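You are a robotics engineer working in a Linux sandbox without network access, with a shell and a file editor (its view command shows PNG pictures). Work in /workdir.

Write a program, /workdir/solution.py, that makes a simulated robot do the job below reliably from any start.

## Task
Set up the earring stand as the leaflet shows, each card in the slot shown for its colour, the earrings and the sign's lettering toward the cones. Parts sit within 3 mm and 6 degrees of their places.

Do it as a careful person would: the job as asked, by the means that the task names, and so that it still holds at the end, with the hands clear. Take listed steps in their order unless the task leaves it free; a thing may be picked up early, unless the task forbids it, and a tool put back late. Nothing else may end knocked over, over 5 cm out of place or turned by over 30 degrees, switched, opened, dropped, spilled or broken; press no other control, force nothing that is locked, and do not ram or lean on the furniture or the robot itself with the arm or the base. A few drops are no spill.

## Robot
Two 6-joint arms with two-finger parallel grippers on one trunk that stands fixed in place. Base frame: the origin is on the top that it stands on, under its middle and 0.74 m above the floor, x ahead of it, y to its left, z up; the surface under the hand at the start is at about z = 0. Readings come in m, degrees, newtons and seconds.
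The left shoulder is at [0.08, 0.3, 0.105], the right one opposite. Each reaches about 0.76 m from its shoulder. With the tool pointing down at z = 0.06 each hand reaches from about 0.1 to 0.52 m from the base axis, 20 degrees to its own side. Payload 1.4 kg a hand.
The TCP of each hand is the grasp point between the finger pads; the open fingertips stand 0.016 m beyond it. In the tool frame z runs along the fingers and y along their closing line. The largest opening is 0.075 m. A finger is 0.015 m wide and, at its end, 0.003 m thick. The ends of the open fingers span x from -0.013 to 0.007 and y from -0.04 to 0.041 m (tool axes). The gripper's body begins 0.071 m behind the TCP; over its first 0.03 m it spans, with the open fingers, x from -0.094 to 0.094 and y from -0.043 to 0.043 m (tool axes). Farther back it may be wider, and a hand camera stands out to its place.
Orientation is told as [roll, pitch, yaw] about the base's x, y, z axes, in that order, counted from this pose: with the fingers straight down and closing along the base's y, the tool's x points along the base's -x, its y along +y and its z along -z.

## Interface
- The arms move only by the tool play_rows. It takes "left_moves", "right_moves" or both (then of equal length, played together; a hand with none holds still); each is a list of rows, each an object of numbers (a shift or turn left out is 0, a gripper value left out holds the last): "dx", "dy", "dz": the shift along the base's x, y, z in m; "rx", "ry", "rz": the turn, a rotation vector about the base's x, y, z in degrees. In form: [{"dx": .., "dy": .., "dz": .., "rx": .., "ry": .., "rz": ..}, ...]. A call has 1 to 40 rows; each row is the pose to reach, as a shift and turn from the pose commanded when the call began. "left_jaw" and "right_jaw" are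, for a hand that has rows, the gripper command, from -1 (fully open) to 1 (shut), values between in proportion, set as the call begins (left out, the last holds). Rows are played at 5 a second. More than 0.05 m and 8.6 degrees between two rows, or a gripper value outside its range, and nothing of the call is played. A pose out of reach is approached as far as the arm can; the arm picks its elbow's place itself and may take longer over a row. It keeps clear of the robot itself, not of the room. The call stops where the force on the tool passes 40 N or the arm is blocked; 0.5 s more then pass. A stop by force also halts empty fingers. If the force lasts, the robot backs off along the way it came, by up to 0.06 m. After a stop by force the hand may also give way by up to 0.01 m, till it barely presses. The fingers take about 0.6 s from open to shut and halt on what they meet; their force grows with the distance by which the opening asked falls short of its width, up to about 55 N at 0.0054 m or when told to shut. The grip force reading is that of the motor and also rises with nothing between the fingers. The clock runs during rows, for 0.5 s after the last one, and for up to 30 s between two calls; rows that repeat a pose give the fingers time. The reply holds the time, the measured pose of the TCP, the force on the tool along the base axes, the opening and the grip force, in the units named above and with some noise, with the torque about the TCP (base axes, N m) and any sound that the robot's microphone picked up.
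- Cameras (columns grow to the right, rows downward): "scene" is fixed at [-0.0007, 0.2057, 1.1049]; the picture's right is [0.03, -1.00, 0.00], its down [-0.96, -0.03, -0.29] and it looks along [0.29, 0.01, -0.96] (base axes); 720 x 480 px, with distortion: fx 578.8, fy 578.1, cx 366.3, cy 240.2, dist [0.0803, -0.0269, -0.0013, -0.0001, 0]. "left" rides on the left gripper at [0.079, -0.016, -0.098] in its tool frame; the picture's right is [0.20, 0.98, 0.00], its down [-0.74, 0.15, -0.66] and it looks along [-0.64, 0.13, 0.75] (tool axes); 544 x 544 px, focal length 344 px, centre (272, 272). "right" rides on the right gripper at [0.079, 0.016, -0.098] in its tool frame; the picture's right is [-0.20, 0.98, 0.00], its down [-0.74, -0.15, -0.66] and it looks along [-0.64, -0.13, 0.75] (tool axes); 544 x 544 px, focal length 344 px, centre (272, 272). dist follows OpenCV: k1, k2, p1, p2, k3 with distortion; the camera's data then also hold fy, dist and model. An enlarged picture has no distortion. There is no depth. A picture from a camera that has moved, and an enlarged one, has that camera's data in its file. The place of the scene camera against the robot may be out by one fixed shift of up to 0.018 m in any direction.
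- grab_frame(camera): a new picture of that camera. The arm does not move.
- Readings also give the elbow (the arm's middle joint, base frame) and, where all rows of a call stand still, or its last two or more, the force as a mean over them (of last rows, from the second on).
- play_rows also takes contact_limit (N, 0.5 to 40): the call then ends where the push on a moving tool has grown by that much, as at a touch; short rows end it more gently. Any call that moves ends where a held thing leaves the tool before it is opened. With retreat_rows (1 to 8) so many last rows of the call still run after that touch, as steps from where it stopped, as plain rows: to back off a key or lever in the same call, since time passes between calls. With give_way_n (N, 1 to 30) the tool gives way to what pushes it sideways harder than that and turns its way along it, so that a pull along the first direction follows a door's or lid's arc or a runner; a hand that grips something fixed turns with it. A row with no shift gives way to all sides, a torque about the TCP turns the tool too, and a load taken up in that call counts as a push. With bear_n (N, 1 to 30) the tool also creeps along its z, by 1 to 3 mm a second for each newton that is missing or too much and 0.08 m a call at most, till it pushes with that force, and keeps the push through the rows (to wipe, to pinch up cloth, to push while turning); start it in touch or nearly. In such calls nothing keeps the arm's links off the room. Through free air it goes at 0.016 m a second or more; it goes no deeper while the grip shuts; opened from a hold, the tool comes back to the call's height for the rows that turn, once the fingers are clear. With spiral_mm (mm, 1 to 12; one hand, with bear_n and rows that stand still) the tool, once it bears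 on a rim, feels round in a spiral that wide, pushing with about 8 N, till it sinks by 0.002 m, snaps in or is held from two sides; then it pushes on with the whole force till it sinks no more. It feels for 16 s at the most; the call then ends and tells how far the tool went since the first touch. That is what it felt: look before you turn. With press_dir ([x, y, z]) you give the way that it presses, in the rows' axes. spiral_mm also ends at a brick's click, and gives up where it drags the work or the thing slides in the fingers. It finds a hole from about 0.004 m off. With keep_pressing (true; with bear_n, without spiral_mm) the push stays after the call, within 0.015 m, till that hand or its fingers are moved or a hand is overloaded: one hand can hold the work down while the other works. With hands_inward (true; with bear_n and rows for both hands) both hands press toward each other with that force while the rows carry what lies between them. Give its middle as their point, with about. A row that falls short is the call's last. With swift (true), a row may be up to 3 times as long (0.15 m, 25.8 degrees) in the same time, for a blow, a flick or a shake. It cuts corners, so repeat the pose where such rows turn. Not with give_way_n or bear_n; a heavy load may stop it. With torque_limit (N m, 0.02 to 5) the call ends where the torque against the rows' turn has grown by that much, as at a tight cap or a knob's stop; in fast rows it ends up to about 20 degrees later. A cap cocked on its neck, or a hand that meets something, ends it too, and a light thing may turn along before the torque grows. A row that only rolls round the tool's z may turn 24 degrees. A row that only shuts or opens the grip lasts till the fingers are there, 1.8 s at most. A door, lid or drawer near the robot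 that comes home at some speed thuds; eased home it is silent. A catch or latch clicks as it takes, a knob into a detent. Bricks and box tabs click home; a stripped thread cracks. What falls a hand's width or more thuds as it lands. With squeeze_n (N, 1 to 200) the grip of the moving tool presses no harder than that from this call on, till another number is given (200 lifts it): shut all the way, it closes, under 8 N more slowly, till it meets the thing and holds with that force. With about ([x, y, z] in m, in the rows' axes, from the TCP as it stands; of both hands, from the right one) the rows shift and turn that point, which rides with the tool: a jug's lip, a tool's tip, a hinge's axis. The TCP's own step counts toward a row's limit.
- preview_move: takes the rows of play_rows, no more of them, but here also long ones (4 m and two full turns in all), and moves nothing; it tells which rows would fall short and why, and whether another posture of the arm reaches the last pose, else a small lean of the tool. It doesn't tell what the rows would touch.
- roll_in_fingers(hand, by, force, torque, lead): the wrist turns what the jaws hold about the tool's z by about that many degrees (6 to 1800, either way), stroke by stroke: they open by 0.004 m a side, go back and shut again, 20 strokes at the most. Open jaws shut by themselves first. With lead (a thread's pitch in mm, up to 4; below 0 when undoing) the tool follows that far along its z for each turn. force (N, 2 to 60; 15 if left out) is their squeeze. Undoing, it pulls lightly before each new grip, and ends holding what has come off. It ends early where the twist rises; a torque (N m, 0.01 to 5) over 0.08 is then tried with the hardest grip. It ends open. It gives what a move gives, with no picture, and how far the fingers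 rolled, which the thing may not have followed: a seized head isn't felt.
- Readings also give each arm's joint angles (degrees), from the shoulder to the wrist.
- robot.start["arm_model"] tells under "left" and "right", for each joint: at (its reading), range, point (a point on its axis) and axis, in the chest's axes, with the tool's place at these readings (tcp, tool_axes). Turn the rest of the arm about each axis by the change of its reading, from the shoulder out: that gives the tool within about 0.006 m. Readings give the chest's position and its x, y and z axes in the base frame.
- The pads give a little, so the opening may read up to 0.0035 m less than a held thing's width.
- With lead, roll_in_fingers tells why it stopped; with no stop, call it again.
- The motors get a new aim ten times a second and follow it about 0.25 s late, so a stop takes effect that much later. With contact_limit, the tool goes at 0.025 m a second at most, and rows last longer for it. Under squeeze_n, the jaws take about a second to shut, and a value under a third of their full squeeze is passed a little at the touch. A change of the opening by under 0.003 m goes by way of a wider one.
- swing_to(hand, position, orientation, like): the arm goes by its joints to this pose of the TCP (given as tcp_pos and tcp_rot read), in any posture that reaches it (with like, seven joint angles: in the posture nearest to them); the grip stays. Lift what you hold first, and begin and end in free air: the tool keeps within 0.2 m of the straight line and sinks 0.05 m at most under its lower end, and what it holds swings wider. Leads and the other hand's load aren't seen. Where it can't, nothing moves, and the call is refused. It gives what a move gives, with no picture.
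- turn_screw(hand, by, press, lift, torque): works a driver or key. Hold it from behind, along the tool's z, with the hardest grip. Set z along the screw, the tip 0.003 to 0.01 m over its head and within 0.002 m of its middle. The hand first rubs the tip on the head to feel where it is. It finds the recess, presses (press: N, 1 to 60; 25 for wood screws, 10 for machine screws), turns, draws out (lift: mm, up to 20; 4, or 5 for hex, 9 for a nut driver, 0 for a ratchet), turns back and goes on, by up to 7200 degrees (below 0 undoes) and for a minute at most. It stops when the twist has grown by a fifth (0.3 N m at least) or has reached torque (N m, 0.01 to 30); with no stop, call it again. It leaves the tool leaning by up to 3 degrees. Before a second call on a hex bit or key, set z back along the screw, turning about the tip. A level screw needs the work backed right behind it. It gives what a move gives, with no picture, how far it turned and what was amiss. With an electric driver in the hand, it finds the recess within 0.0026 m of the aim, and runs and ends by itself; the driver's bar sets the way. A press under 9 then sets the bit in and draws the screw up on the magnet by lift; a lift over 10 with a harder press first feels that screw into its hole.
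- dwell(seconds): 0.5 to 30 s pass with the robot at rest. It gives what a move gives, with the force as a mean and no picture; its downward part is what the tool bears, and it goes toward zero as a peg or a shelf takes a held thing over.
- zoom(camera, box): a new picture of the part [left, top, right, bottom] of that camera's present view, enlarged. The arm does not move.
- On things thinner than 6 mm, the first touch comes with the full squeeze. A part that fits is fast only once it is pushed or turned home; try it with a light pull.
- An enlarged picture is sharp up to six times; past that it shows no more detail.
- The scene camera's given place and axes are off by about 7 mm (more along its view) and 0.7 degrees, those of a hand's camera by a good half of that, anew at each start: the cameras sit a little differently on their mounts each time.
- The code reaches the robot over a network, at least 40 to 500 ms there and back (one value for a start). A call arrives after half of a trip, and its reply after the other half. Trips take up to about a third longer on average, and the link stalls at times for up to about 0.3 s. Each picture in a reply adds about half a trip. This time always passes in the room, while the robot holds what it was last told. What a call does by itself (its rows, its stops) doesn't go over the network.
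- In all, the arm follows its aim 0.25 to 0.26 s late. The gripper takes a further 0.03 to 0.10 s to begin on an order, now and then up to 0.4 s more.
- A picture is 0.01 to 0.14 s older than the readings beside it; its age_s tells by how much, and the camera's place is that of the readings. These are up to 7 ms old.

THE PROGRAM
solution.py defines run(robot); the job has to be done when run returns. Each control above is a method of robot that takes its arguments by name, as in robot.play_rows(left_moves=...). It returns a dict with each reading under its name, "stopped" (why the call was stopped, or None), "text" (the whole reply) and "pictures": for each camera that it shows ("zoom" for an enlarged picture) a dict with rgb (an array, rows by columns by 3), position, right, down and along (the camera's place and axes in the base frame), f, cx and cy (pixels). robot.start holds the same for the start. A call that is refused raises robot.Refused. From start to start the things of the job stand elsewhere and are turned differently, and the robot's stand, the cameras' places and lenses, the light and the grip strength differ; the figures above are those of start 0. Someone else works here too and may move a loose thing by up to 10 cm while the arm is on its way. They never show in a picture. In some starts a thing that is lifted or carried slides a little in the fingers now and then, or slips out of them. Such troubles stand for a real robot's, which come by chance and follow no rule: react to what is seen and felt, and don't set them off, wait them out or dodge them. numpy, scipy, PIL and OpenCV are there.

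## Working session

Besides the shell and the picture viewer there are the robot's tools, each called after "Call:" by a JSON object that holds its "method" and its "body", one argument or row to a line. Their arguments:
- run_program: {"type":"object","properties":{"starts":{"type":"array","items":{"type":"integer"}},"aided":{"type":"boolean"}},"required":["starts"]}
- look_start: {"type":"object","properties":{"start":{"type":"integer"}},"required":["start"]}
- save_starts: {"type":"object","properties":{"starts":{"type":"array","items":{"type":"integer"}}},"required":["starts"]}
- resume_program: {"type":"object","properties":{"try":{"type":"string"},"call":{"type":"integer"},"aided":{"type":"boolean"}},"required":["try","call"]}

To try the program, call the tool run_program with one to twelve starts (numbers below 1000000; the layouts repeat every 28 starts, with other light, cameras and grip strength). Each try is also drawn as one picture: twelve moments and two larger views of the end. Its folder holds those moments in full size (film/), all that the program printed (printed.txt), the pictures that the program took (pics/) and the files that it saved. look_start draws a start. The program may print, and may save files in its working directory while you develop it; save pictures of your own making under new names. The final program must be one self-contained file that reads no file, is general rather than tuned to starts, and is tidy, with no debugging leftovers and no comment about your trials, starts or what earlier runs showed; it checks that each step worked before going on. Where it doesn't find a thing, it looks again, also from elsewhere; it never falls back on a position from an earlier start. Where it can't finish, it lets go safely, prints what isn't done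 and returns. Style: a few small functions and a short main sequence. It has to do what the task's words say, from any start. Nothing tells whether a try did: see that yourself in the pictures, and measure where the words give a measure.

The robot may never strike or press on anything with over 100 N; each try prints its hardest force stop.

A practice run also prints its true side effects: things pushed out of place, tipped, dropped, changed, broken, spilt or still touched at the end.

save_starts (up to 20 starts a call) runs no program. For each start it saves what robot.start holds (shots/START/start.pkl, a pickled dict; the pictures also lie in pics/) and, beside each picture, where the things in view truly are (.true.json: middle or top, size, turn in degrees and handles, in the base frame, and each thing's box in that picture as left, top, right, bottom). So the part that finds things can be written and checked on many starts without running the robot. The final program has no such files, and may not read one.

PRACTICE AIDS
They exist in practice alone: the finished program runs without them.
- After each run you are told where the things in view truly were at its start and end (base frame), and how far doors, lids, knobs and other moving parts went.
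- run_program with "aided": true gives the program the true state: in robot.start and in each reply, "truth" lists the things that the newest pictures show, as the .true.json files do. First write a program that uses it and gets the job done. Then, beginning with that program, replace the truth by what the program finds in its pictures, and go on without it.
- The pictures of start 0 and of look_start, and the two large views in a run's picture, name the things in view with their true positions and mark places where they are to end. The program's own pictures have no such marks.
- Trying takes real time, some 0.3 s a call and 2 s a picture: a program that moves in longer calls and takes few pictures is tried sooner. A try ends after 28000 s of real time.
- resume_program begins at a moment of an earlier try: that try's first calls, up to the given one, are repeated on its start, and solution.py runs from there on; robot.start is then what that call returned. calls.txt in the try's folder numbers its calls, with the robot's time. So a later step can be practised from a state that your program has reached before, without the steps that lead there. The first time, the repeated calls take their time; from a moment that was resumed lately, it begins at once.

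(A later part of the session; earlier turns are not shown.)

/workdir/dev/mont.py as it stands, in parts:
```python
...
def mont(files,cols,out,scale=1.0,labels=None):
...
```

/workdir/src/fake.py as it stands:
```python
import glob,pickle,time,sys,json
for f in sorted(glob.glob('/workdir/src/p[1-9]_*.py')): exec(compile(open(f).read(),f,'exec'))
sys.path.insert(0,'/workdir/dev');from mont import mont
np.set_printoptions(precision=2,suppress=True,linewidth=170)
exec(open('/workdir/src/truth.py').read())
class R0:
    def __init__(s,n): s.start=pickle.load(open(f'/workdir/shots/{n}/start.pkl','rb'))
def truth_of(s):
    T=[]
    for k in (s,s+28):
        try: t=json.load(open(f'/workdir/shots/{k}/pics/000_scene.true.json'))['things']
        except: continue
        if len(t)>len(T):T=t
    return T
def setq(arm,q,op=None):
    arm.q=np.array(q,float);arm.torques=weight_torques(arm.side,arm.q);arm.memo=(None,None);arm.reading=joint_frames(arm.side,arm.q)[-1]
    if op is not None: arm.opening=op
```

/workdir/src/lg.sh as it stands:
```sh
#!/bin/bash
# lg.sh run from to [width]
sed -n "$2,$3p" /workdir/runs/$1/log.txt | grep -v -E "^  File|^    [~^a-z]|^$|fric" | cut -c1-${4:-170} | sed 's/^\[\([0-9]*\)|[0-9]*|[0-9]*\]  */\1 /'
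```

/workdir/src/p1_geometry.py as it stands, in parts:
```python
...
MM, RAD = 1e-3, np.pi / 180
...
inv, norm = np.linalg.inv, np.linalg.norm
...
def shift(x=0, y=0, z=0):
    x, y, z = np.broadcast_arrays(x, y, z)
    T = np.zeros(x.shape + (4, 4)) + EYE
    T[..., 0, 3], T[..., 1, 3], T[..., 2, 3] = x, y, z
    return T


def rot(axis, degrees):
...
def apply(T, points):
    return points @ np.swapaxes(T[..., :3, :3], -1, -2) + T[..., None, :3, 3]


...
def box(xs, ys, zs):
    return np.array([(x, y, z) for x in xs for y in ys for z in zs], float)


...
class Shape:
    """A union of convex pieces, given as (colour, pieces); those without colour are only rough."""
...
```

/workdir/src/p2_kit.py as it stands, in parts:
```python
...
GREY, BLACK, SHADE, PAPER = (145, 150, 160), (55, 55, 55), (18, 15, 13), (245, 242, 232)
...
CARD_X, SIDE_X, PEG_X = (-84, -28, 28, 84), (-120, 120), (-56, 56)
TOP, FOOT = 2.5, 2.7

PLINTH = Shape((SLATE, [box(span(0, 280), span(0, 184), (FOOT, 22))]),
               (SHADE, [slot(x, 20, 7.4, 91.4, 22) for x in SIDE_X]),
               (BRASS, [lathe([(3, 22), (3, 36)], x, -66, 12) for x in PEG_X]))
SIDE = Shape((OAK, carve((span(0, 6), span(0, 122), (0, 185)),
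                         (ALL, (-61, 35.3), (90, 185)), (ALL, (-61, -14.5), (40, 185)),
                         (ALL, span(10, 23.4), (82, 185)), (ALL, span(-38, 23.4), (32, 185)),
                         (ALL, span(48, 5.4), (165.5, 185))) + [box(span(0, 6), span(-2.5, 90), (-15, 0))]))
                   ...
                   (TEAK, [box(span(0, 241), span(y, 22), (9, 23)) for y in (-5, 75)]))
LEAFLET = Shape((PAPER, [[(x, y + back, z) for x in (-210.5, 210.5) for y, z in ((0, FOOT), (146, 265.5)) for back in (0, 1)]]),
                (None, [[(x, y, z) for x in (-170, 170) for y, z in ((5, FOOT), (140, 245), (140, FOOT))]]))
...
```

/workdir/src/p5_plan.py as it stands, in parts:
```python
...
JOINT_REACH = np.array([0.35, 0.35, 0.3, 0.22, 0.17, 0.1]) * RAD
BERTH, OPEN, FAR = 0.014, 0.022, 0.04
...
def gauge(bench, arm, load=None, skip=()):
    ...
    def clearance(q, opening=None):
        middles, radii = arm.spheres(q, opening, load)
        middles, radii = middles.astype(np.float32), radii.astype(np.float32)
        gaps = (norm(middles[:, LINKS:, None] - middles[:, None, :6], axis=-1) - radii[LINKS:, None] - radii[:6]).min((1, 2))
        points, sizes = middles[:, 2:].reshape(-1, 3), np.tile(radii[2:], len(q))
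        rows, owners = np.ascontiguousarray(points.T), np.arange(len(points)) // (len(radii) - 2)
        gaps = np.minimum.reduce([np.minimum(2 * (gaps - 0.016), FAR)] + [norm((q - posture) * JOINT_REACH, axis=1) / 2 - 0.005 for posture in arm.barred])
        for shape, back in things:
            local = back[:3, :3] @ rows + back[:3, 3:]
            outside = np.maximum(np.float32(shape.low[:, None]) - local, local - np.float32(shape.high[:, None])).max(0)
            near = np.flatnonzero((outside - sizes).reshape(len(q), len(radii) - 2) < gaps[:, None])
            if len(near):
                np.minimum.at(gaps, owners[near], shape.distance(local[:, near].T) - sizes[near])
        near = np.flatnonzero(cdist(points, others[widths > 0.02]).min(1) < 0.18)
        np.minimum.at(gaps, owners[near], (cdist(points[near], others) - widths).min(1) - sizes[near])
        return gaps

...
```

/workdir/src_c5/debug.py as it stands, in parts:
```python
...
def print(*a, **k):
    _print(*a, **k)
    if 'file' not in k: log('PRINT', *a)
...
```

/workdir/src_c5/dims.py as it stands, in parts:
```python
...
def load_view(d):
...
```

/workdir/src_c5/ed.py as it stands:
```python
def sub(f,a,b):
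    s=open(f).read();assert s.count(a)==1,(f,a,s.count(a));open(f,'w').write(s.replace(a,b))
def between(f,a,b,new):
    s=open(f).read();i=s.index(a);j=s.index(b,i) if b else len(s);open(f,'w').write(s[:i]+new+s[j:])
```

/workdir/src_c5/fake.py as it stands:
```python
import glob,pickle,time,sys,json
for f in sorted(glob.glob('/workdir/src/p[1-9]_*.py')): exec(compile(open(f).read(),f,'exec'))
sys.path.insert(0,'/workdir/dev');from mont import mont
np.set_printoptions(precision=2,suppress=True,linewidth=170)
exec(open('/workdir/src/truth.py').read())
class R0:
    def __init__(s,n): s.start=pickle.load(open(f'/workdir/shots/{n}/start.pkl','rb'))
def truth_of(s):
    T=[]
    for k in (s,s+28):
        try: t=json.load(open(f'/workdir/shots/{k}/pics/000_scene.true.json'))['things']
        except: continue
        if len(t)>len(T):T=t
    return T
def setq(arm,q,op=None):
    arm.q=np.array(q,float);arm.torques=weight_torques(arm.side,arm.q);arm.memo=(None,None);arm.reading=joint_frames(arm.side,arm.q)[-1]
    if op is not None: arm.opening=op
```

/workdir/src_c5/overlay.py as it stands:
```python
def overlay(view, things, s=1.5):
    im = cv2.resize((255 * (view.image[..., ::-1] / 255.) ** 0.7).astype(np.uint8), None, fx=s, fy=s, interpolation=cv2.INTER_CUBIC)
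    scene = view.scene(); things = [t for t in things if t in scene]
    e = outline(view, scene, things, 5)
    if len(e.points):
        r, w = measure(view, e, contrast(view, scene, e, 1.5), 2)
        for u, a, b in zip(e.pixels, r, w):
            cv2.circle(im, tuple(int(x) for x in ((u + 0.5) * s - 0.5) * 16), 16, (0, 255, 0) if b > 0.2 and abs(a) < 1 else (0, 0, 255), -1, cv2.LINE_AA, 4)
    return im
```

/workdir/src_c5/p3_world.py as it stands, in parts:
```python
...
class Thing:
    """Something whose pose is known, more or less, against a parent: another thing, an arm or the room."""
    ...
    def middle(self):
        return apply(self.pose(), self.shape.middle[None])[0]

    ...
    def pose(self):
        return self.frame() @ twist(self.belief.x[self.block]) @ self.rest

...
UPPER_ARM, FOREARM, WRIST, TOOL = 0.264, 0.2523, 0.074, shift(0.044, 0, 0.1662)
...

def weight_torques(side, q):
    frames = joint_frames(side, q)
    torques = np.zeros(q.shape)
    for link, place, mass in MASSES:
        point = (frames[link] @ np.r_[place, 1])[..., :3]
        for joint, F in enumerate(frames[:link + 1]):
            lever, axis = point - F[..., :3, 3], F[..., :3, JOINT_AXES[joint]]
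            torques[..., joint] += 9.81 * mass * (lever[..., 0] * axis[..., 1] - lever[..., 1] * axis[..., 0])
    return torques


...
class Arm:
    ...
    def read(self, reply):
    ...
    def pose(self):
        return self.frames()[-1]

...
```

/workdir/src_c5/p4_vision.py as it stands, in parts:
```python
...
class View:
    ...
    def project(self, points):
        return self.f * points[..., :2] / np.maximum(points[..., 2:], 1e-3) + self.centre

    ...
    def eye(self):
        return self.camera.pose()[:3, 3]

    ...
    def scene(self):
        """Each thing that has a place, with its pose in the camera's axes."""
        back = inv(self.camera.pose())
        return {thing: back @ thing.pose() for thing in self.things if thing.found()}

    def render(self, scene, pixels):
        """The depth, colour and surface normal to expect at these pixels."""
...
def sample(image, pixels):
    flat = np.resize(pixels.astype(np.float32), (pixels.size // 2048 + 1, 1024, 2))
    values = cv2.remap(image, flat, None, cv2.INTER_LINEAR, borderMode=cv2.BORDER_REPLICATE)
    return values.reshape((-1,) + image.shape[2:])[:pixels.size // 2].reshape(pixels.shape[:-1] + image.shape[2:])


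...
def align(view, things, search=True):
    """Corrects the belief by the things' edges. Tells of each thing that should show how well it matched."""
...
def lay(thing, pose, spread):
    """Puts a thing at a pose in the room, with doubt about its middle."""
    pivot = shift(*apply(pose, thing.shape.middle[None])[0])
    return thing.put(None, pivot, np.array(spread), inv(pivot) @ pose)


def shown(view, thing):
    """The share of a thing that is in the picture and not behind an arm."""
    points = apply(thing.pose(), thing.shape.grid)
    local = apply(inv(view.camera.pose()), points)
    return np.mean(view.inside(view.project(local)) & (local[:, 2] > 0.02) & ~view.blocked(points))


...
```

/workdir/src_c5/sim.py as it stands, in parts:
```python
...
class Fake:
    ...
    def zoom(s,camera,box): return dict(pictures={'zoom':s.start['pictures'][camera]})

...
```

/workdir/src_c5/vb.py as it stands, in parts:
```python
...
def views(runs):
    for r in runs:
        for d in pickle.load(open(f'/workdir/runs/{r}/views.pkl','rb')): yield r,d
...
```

View /workdir/v/a.png

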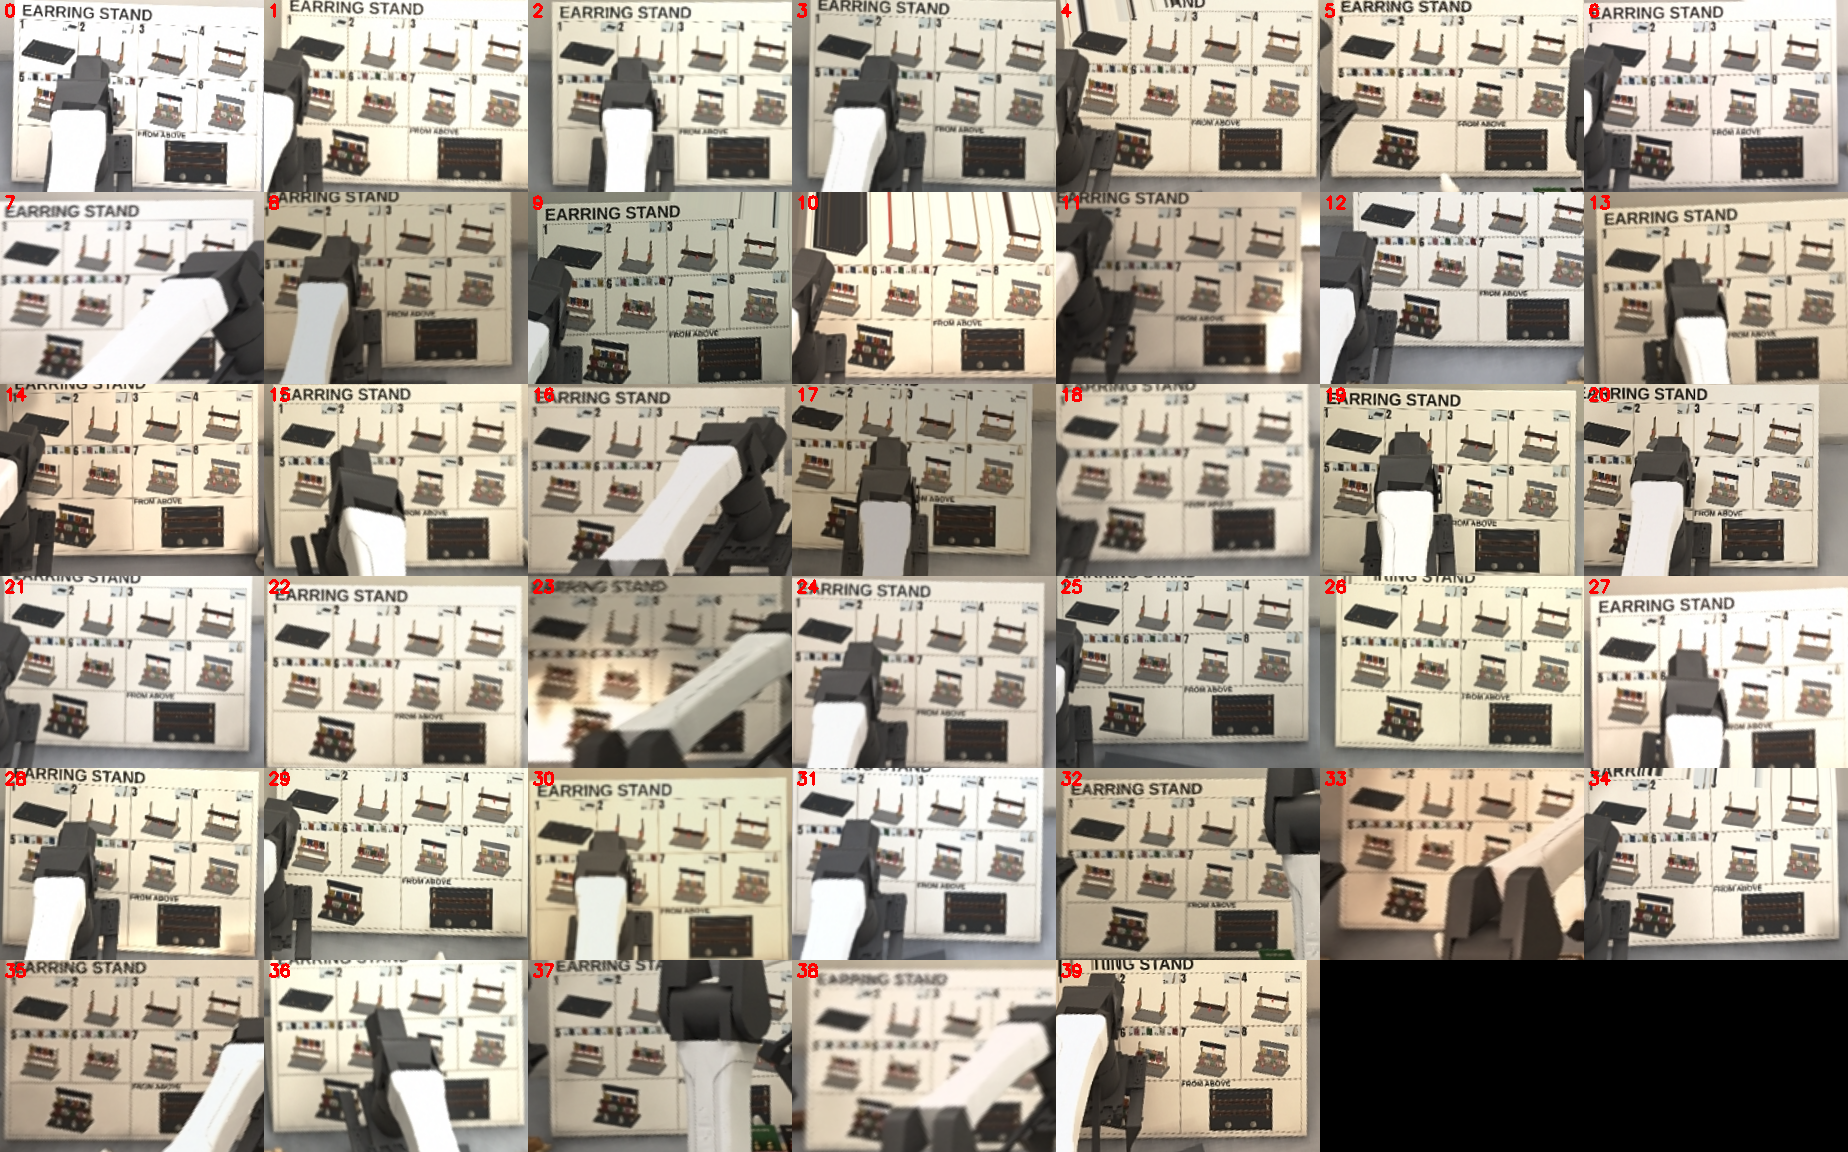

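View /workdir/v/b.png

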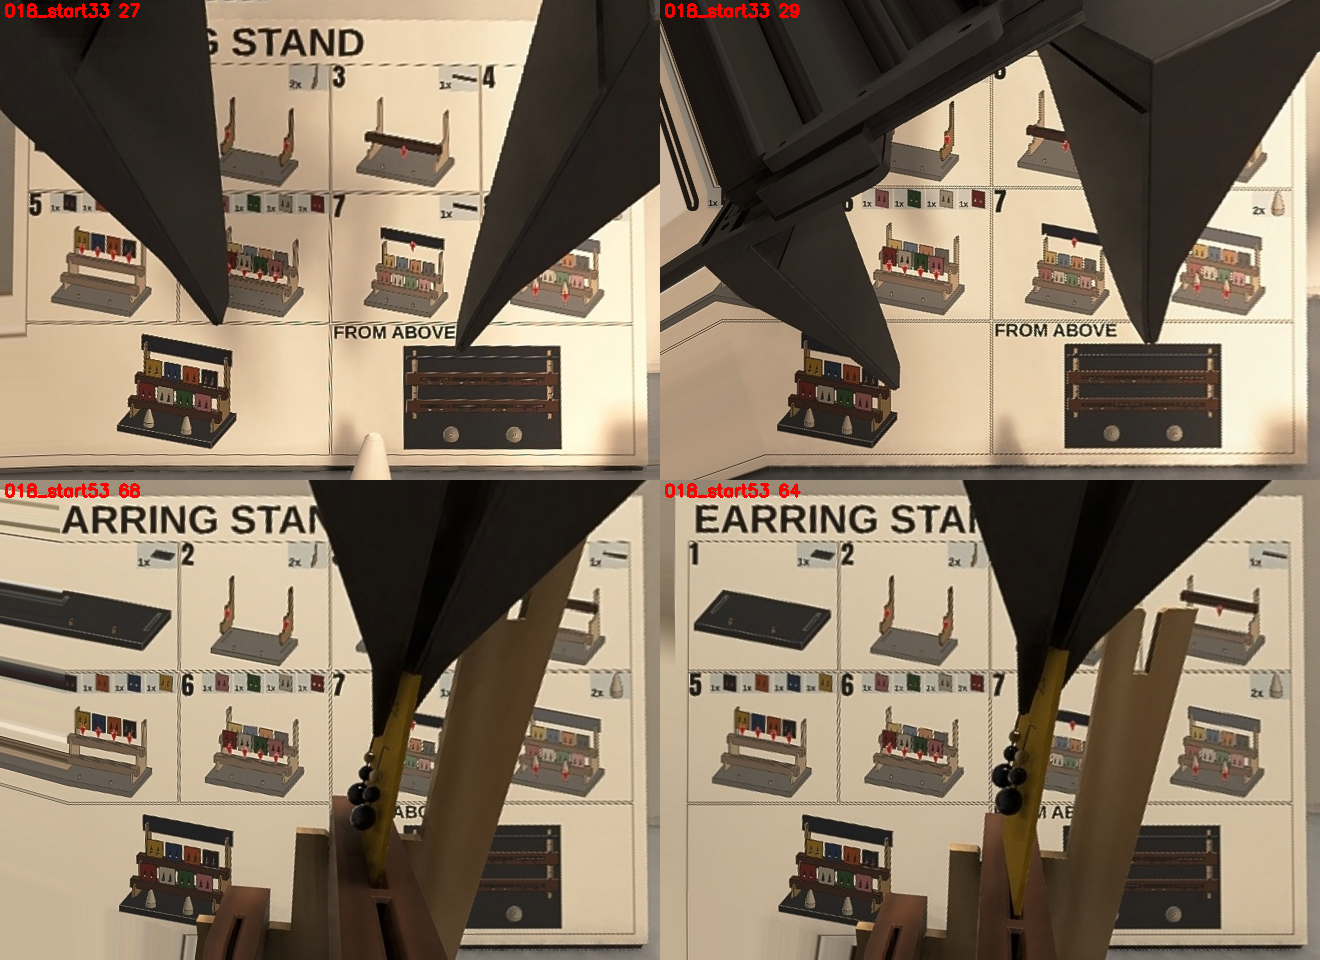

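```bash
cd /workdir; grep -v -E "^    [~^]|fric" runs/018_start51/log.txt | tail -42 | cut -c1-200 | grep -v "^    [a-z]"; python - <<'E'
import json,glob
for f in sorted(glob.glob('/workdir/runs/018_start51/pics/*zoom.json'))[-2:]: print(f,open(f).read()[:600])
E
```

```text
[89|656|110]   ov35 left part88 side93 rail95 sign100 *side86 
[89|656|110] INSERT side
[90|675|111]      l 30 follow err [ 0.7  1.1 -0.5] F [2.1, 0.1, -0.1] op 5.6 rel [-2.4 -0.9 37.8 -0.3  0.4 -0.7] 
[91|680|112]   ov36 left plin100 *side87 rel [-2.2 -1.1 37.4 -0.3  0.4 -0.7]
[91|684|112] Traceback (most recent call last):
  File "solution.py", line 1938, in run
         ~~~~^^^^^^^
  File "solution.py", line 1856, in run
  File "solution.py", line 1844, in carry_out
  File "solution.py", line 1812, in mount
  File "solution.py", line 1754, in set_down
  File "solution.py", line 1883, in g
  File "solution.py", line 1718, in insert
  File "solution.py", line 1700, in look
  File "solution.py", line 1596, in expect
  File "solution.py", line 1883, in g
  File "solution.py", line 1360, in observe
            ~~~~~^^^^^^^^^^^^^
  File "solution.py", line 615, in align
          ~~~~~~~~~~^^^^^^^^^^^^^^^^^^^^^^^^^^^^^^^^^^
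  File "solution.py", line 562, in coarse_fit
    _, spread, modes = np.linalg.svd(slopes / np.sqrt(len(slopes)), full_matrices=False)
                       ~~~~~~~~~~~~~^^^^^^^^^^^^^^^^^^^^^^^^^^^^^^^^^^^^^^^^^^^^^^^^^^^^
               ~~~~~~^^^^^^^^^^^^^^^^^^^^^^^^
numpy.linalg.LinAlgError: SVD did not converge

/workdir/runs/018_start51/pics/103_zoom.json {"position": [-0.4706, -0.6757, 0.8079], "right": [0.6709, -0.7416, 0.0], "down": [-0.384, -0.3474, -0.8555], "along": [0.6344, 0.5739, -0.5178], "f": 1486.8, "cx": 175.6, "cy": 21.3, "age_s": 0.04}
/workdir/runs/018_start51/pics/121_zoom.json {"position": [-0.4706, -0.6757, 0.8079], "right": [0.6709, -0.7416, 0.0], "down": [-0.384, -0.3474, -0.8555], "along": [0.6344, 0.5739, -0.5178], "f": 1830.9, "cx": 612.1, "cy": 238.6, "age_s": 0.045}
```

```bash
cd /workdir; n=$(grep -n RECOVER runs/018_start45/log.txt | head -1 | cut -d: -f1); src/lg.sh 018_start45 $((n-8)) $((n+32)) 200; echo; n=$(grep -n RECOVER runs/018_start39/log.txt | head -1 | cut -d: -f1); src/lg.sh 018_start39 $((n-10)) $((n)) 200; for s in 33 34 40 53; do echo; n=$(grep -n RECOVER runs/018_start$s/log.txt | head -1 | cut -d: -f1); src/lg.sh 018_start$s $((n-5)) $((n)) 200; done
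```

```text
369 l 7 follow err [1.1 0.7 1.2] F [0.1, 0.5, -0.5] op 74.3 rel [-0.5 -0.6 -0.3  0.  -0.1  0. ] 
370 ov115 left plin64 card86 side71 rail93 rail94 cone79 yell100 blue100 *red 84 rel [-0.  -0.5 -0.2  1.7 -0.   0. ]
370 ROUTE white card ['left', 'right', 'left'] 17.1
370 TAKE white card left at [-16.   0.  62.] z [ 0.5  0.  -0.9] x [-0.9  0.  -0.5]
371 jaws l 27.5 -> 27.5 0.1
372 l 23 follow err [ 1.3  2.  -0.3] F [-0.1, 0.9, -0.4] op 27.5  
373 ov116 left card95 *whit91 pink97 
373 RECOVER white card ack (most recent call last):
                 ~~~~~~~~~^^^^^^^^^^^^^^^^^^
<run_path>.NoWay: the goal is blocked
374 jaws l 74.0 -> 74.7 0.1
375 l 2 follow err [ 0.4  1.  -2.7] F [-0.1, -1.0, 0.3] op 74.7  
376 jaws r 53.7 -> 53.8 0.1
378 l 35 follow err [ 1.3 -1.5  0.6] F [0.3, 0.9, 0.1] op 74.7  
379 ov117 scene *plin89 card95 part83 side89 side96 rail96 rail88 sign97 yell84 blue92 oran100 blac80 red 91 whit88 gree89 pink92 
380 r 13 follow err [-0.1 -1.   0.2] F [0.3, -0.7, -0.3] op 53.8  
381 ov118 right card94 cone64 *whit100 
381 inspected white card True [ 329.7 -141.    43.9] yaw -89 up 1.00
382 r 13 follow err [-0.9 -0.7  0.8] F [0.6, 1.6, 1.0] op 53.8  
383 ov119 scene plin96 card97 side72 side97 rail90 yell70 blue93 oran100 blac16 gree93 pink87 
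383 Traceback (most recent call last):

214 TAKE black card right at [ 0.  0. 62.] z [-0.7  0.  -0.7] x [ 0.7 -0.  -0.7]
215 jaws r 27.5 -> 27.6 0.0
216 r 22 follow err [-1.  -0.6  0.4] F [0.6, 0.9, 1.5] op 27.6  
217 ov77 right plin76 card84 side97 side90 rail78 rail94 cone87 yell100 oran87 gree100 *blac90 
218 r 8 follow err [0.4 0.5 1.7] F [-0.6, -0.6, 0.9] op 27.6  
219 r 1 glide err [ 0.1 -0.2  0.4] F [-0.4, 0.3, 0.8] op 27.6  
220 jaws r 0.0 -> 0.3 59.2
221 r 4 glide err [ 1.2 -0.3 -0.8] F [-1.7, -0.4, -1.6] op 0.3  
222 ov78 right plin67 card95 side83 side81 rail72 rail100 oran100 gree78 *blac42 
222 RECOVER black card Traceback (most recent call last):

85 ov33 left plin97 part82 sign81 *side93 
85 INSERT side
86 l 20 follow err [ 0.7 -1.3 -0.1] F [-0.8, -0.9, -0.7] op 5.6 rel [ 9.7  0.1 41.5 -1.1 -1.3 -0.9] 
87 ov34 left plin89 card71 *side94 gree0 rel [ 9.3  0.3 40.8 -1.  -1.1 -0.8]
88 ov35 scene *plin30 part64 side52 side70 rail75 rel [ 9.3  0.4 41.7 -1.1 -1.1 -0.9]
88 RECOVER side  call last):

95 ov38 left part72 rail73 sign76 *side94 
95 INSERT side
97 l 31 follow err [-0.1  1.8 -1.8] F [0.1, 0.8, 0.1] op 5.5 rel [ -4.4 -11.1  33.9  -0.6  -0.5   1. ] 
98 ov39 left plin99 card58 *side96 yell75 oran93 blac100 red 100 whit77 gree100 pink72 rel [ -4.6 -11.2  33.7  -0.2  -0.6   1. ]
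99 ov40 scene *plin58 card100 part98 side73 rail75 rail78 rel [ -4.7 -10.4  33.4  -0.   -0.4   0.9]
99 RECOVER side  call last):

101 TAKE rail left at [20.  0. 21.] z [ 0.3  0.  -1. ] x [-1.   0.  -0.3]
102 jaws l 34.0 -> 34.6 0.1
103 l 21 follow err [-1.   1.9 -0.1] F [0.5, 0.3, 0.1] op 34.6  
104 ov42 left part100 *rail1 rail93 
104 RECOVER rail Traceback (most recent call last):

184 ov71 right plin80 card92 side92 rail77 rail100 cone90 oran77 whit96 pink100 *blue98 
184 INSERT blue card
185 r 26 follow err [-0.5 -0.8  2. ] F [1.2, 0.2, 1.2] op 1.0 rel [ 5.8  4.2 26.1 -1.4  0.2  0.2] 
186 ov72 right plin75 card57 part100 side77 rail88 rail88 cone93 yell86 *blue99 gree99 rel [ 4.7  2.5 20.3 -1.6  2.8  0.4]
187 ov73 scene *plin99 card57 part94 side92 side59 rail85 rail61 sign100 gree94 pink89 rel [ 4.7  2.5 20.3 -1.6  2.8  0.4]
187 RECOVER blue card Traceback (most recent call last):
```

```bash
cd /workdir; cp -r src src_c6; cd src; cat > /tmp/e1.py <<'E'
exec(open('ed.py').read())
# wrist near the first joint's axis
sub('p3_world.py','''def weight_torques(side, q):''','''def wrist_reach(q):
    """How far the wrist stands out from the first joint's axis; near that axis the arm can't follow a pose."""
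    upper, fore, hand = np.moveaxis(np.cumsum(q[..., 1:4], -1) * RAD, -1, 0)
    return 0.02 + UPPER_ARM * np.sin(upper) + FOREARM * np.sin(fore - 13.76 * RAD) + WRIST * np.sin(hand)


def weight_torques(side, q):''')
sub('p5_plan.py','''        gaps = np.minimum.reduce([np.minimum(2 * (gaps - 0.016), FAR)] + [norm((q - posture) * JOINT_REACH, axis=1) / 2 - 0.005 for posture in arm.barred])
''','''        barred = [norm((q - posture) * JOINT_REACH, axis=1) / 2 - 0.005 for posture in arm.barred]
        gaps = np.minimum.reduce([2 * (gaps - 0.016), wrist_reach(q) - 0.035, *barred]).clip(None, FAR)
''')
sub('p4_vision.py','''    _, spread, modes = np.linalg.svd(slopes / np.sqrt(len(slopes)), full_matrices=False)
''','''    variances, modes = np.linalg.eigh(slopes.T @ slopes / len(slopes))
    spread, modes = np.sqrt(abs(variances[::-1])), modes.T[::-1]
''')
between('p2_kit.py','LEAFLET = ','TABLE = ','''LEAFLET = Shape((PAPER, [sheet([(-210.5, 0), (210.5, 0), (210.5, 300.6), (-210.5, 300.6)], 0)]),
                (BLACK, [sheet([(49.5, 12), (154, 12), (154, 80), (49.5, 80)], 0.2),
                         sheet([(-197, 216.7), (-177, 236.7), (-106, 224.7), (-106, 221), (-121, 197), (-197, 212.7)], 0.2)]),
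                (None, [[(x, y, z) for x in (-170, 170) for y, z in ((5, FOOT), (140, 245), (140, FOOT))]]))
''')
sub('p2_kit.py','''TOP, FOOT = 2.5, 2.7
''','''TOP, FOOT = 2.5, 2.7


def sheet(corners, proud):
    """A patch of the leaflet, which leans back."""
    return [(x, 0.4856 * up + back - proud, FOOT + 0.8742 * up) for x, up in corners for back in (0, 1)]

''')
E
python /tmp/e1.py; export OMP_NUM_THREADS=1; cat > lf.py <<'E'
exec(open('/workdir/src/dims.py').read().split("if __name__")[0])
exec(open('/workdir/src/overlay.py').read())
ims=[];L=[]
for r in sys.argv[1:]:
    V=pickle.load(open(f'/workdir/runs/{r}/views.pkl','rb'));out=[]
    C=[P for n,P,_ in V[-1]['things'] if n=='card board'][0];Pb=[P for n,P,_ in V[-1]['things'] if n=='part board'][0]
    print(r,'pb-cb',(Pb-C)[:2,3]*1e3)
    for d in V[:40]:
        v=load_view(d);v.things=[t for t in v.things if t.name!='leaflet'];t=Thing(v.camera.belief,'leaflet',LEAFLET);v.things.append(t)
        G=shift(*((C+Pb)[:2,3]/2+[.17,0]))@rot('z',-90);lay(t,G,(20,20,.05,.02,.02,3));sh=shown(v,t)
        if sh<.5: continue
        m=align(v,[t]).get(t,0);T=t.pose();out.append('%d%s %.2f sh%.1f %s %.0f'%(d['n'],d['cam'][0],m,sh,((T-G)[:2,3]*1e3).round(),np.degrees(np.arctan2(T[1,0],T[0,0]))))
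        if len(out)<3: ims.append(overlay(v,[t],1));L.append(r+' %d'%d['n'])
    print(*out[:12],sep=' | ')
mont(ims,3,'/workdir/v/a.png',.75,L)
E
python lf.py 018_start41 018_start43 018_start33 018_start53 018_start51 018_start45
```

```text
018_start41 pb-cb [  5.25 618.38]
1s 0.77 sh1.0 [-34. -18.] -88 | 3s 0.85 sh0.8 [ -6. -30.] -88 | 8s 0.96 sh0.8 [ -5. -32.] -89 | 9s 0.94 sh0.8 [ -5. -31.] -89 | 17l 0.90 sh0.5 [-11. -38.] -89 | 20s 0.93 sh0.5 [-10. -32.] -90 | 21s 0.93 sh0.5 [-10. -32.] -90 | 22s 0.93 sh0.5 [-10. -32.] -90 | 24s 0.96 sh0.5 [-11. -32.] -90 | 26s 0.98 sh0.9 [ -8. -34.] -89 | 27s 0.96 sh0.9 [ -8. -34.] -89 | 29s 0.98 sh0.9 [ -8. -34.] -89
018_start43 pb-cb [ 11.73 602.24]
1s 0.68 sh1.0 [  7. -51.] -92 | 2s 0.71 sh1.0 [  7. -51.] -92 | 6r 0.71 sh0.9 [15. 13.] -90 | 8l 0.97 sh0.8 [ 12. -21.] -90 | 9s 0.90 sh1.0 [ 15. -15.] -90 | 12s 0.97 sh1.0 [ 15. -14.] -90 | 13s 0.94 sh1.0 [ 15. -15.] -90 | 15s 0.96 sh1.0 [ 15. -14.] -90 | 18s 0.99 sh0.8 [ 15. -13.] -90 | 20s 0.90 sh0.6 [ 15. -16.] -90 | 21s 0.84 sh0.6 [ 15. -15.] -90 | 22s 0.88 sh0.6 [ 15. -16.] -90
018_start33 pb-cb [-13.89 618.77]
1s 0.39 sh1.0 [0. 0.] -90 | 4s 0.87 sh1.0 [17. -9.] -90 | 5l 0.86 sh1.0 [ 13. -25.] -93 | 9r 1.00 sh0.8 [ 12. -12.] -91 | 11r 0.74 sh1.0 [ 24. -10.] -91 | 18l 0.93 sh0.6 [ 13. -13.] -91 | 21l 0.67 sh1.0 [ 15. -13.] -89 | 22s 0.90 sh0.8 [19. -8.] -90 | 27l 0.73 sh1.0 [ 15. -12.] -91 | 28r 0.98 sh1.0 [21. -8.] -90 | 29l 0.94 sh0.9 [ 19. -14.] -90 | 37s 1.00 sh0.8 [ 19. -11.] -90
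018_start53 pb-cb [  0.13 616.08]
1s 0.78 sh1.0 [ 28. -36.] -89 | 3r 0.94 sh0.8 [ 25. -31.] -89 | 4l 0.88 sh1.0 [ 21. -30.] -89 | 5l 0.79 sh0.6 [  3. -24.] -88 | 7r 0.95 sh0.8 [ 16. -26.] -89 | 8r 0.96 sh0.9 [ 18. -27.] -89 | 9r 0.98 sh0.9 [ 18. -25.] -89 | 10r 0.84 sh1.0 [ 19. -25.] -89 | 12r 0.39 sh0.9 [0. 0.] -90 | 13r 0.43 sh0.9 [0. 0.] -90 | 16l 1.00 sh0.6 [ 19. -25.] -89 | 17l 0.00 sh0.9 [0. 0.] -90
018_start51 pb-cb [ -1.08 626.27]
1s 0.72 sh0.9 [ -3. -14.] -91 | 3l 0.99 sh0.9 [ 17. -11.] -90 | 4s 1.00 sh0.9 [20. -9.] -90 | 6s 0.90 sh1.0 [ 16. -13.] -90 | 7l 0.97 sh0.9 [ 14. -14.] -90 | 9s 0.98 sh0.6 [ 16. -12.] -90 | 10s 0.90 sh0.8 [ 17. -13.] -90 | 11l 1.00 sh0.9 [ 15. -12.] -91 | 17r 0.90 sh0.7 [ 11. -12.] -90 | 18r 0.96 sh0.7 [15. -9.] -90 | 22l 0.90 sh0.7 [ 11. -14.] -90 | 23l 0.95 sh1.0 [ 12. -15.] -90
018_start45 pb-cb [ -6.98 616.29]
1s 0.50 sh1.0 [0. 0.] -90 | 3l 0.90 sh0.8 [16. 24.] -91 | 5s 0.70 sh1.0 [13. 22.] -91 | 6l 0.97 sh0.9 [16. 21.] -91 | 8r 0.89 sh0.7 [14. 18.] -91 | 14r 0.76 sh1.0 [15. 18.] -91 | 15r 0.76 sh1.0 [15. 18.] -91 | 17l 0.89 sh0.8 [15. 15.] -92 | 21s 1.00 sh0.7 [ 8. 17.] -91 | 26r 1.00 sh1.0 [11. 23.] -91
```

```bash
cd /workdir/src; export OMP_NUM_THREADS=1; cat > cr.py <<'E'
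exec(open('/workdir/src/dims.py').read().split("if __name__")[0])
best={}
for r in sys.argv[1:]:
    for d in pickle.load(open(f'/workdir/runs/{r}/views.pkl','rb'))[10:]:
        v=load_view(d)
        for t in v.things:
            if not (t.name.endswith(' card') or t.name=='sign'): continue
            e=v.eye()-t.middle();c=-(e@t.pose()[:3,1])/norm(e)
            if c<.6: continue
            P=apply(inv(v.camera.pose())@t.pose(),box(np.linspace(-20,20,4),[-1],np.linspace(16,46,4))*MM);px=v.project(P)
            if shown(v,t)<.95 or (abs(v.render(v.scene(),px)[0]-P[:,2])>.015).any(): continue
            sc=c**3*v.f/norm(e)
            if sc>best.get((r,t.name),[0])[0]:
                u,w=np.meshgrid(np.arange(-30,30,1/3.5) if t.name!='sign' else np.arange(-140,140,1/3.5),np.arange(68,-4,-1/3.5));X=np.stack([u,0*u-(4.5 if t.name!='sign' else 2),w],-1)*MM
                im=sample(v.image,v.project(apply(inv(v.camera.pose())@t.pose(),X.reshape(-1,3)))).reshape(u.shape+(3,))[...,::-1]
                best[r,t.name]=sc,np.ascontiguousarray((255*(im/255)**.7).astype(np.uint8))
K=sorted(k for k in best if k[1]!='sign');mont([best[k][1] for k in K],8,'/workdir/v/a.png',1)
K=sorted(k for k in best if k[1]=='sign');mont([best[k][1] for k in K],1,'/workdir/v/b.png',1)
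E
python cr.py 018_start33 018_start53 018_start40
```

```text
(no output)
```

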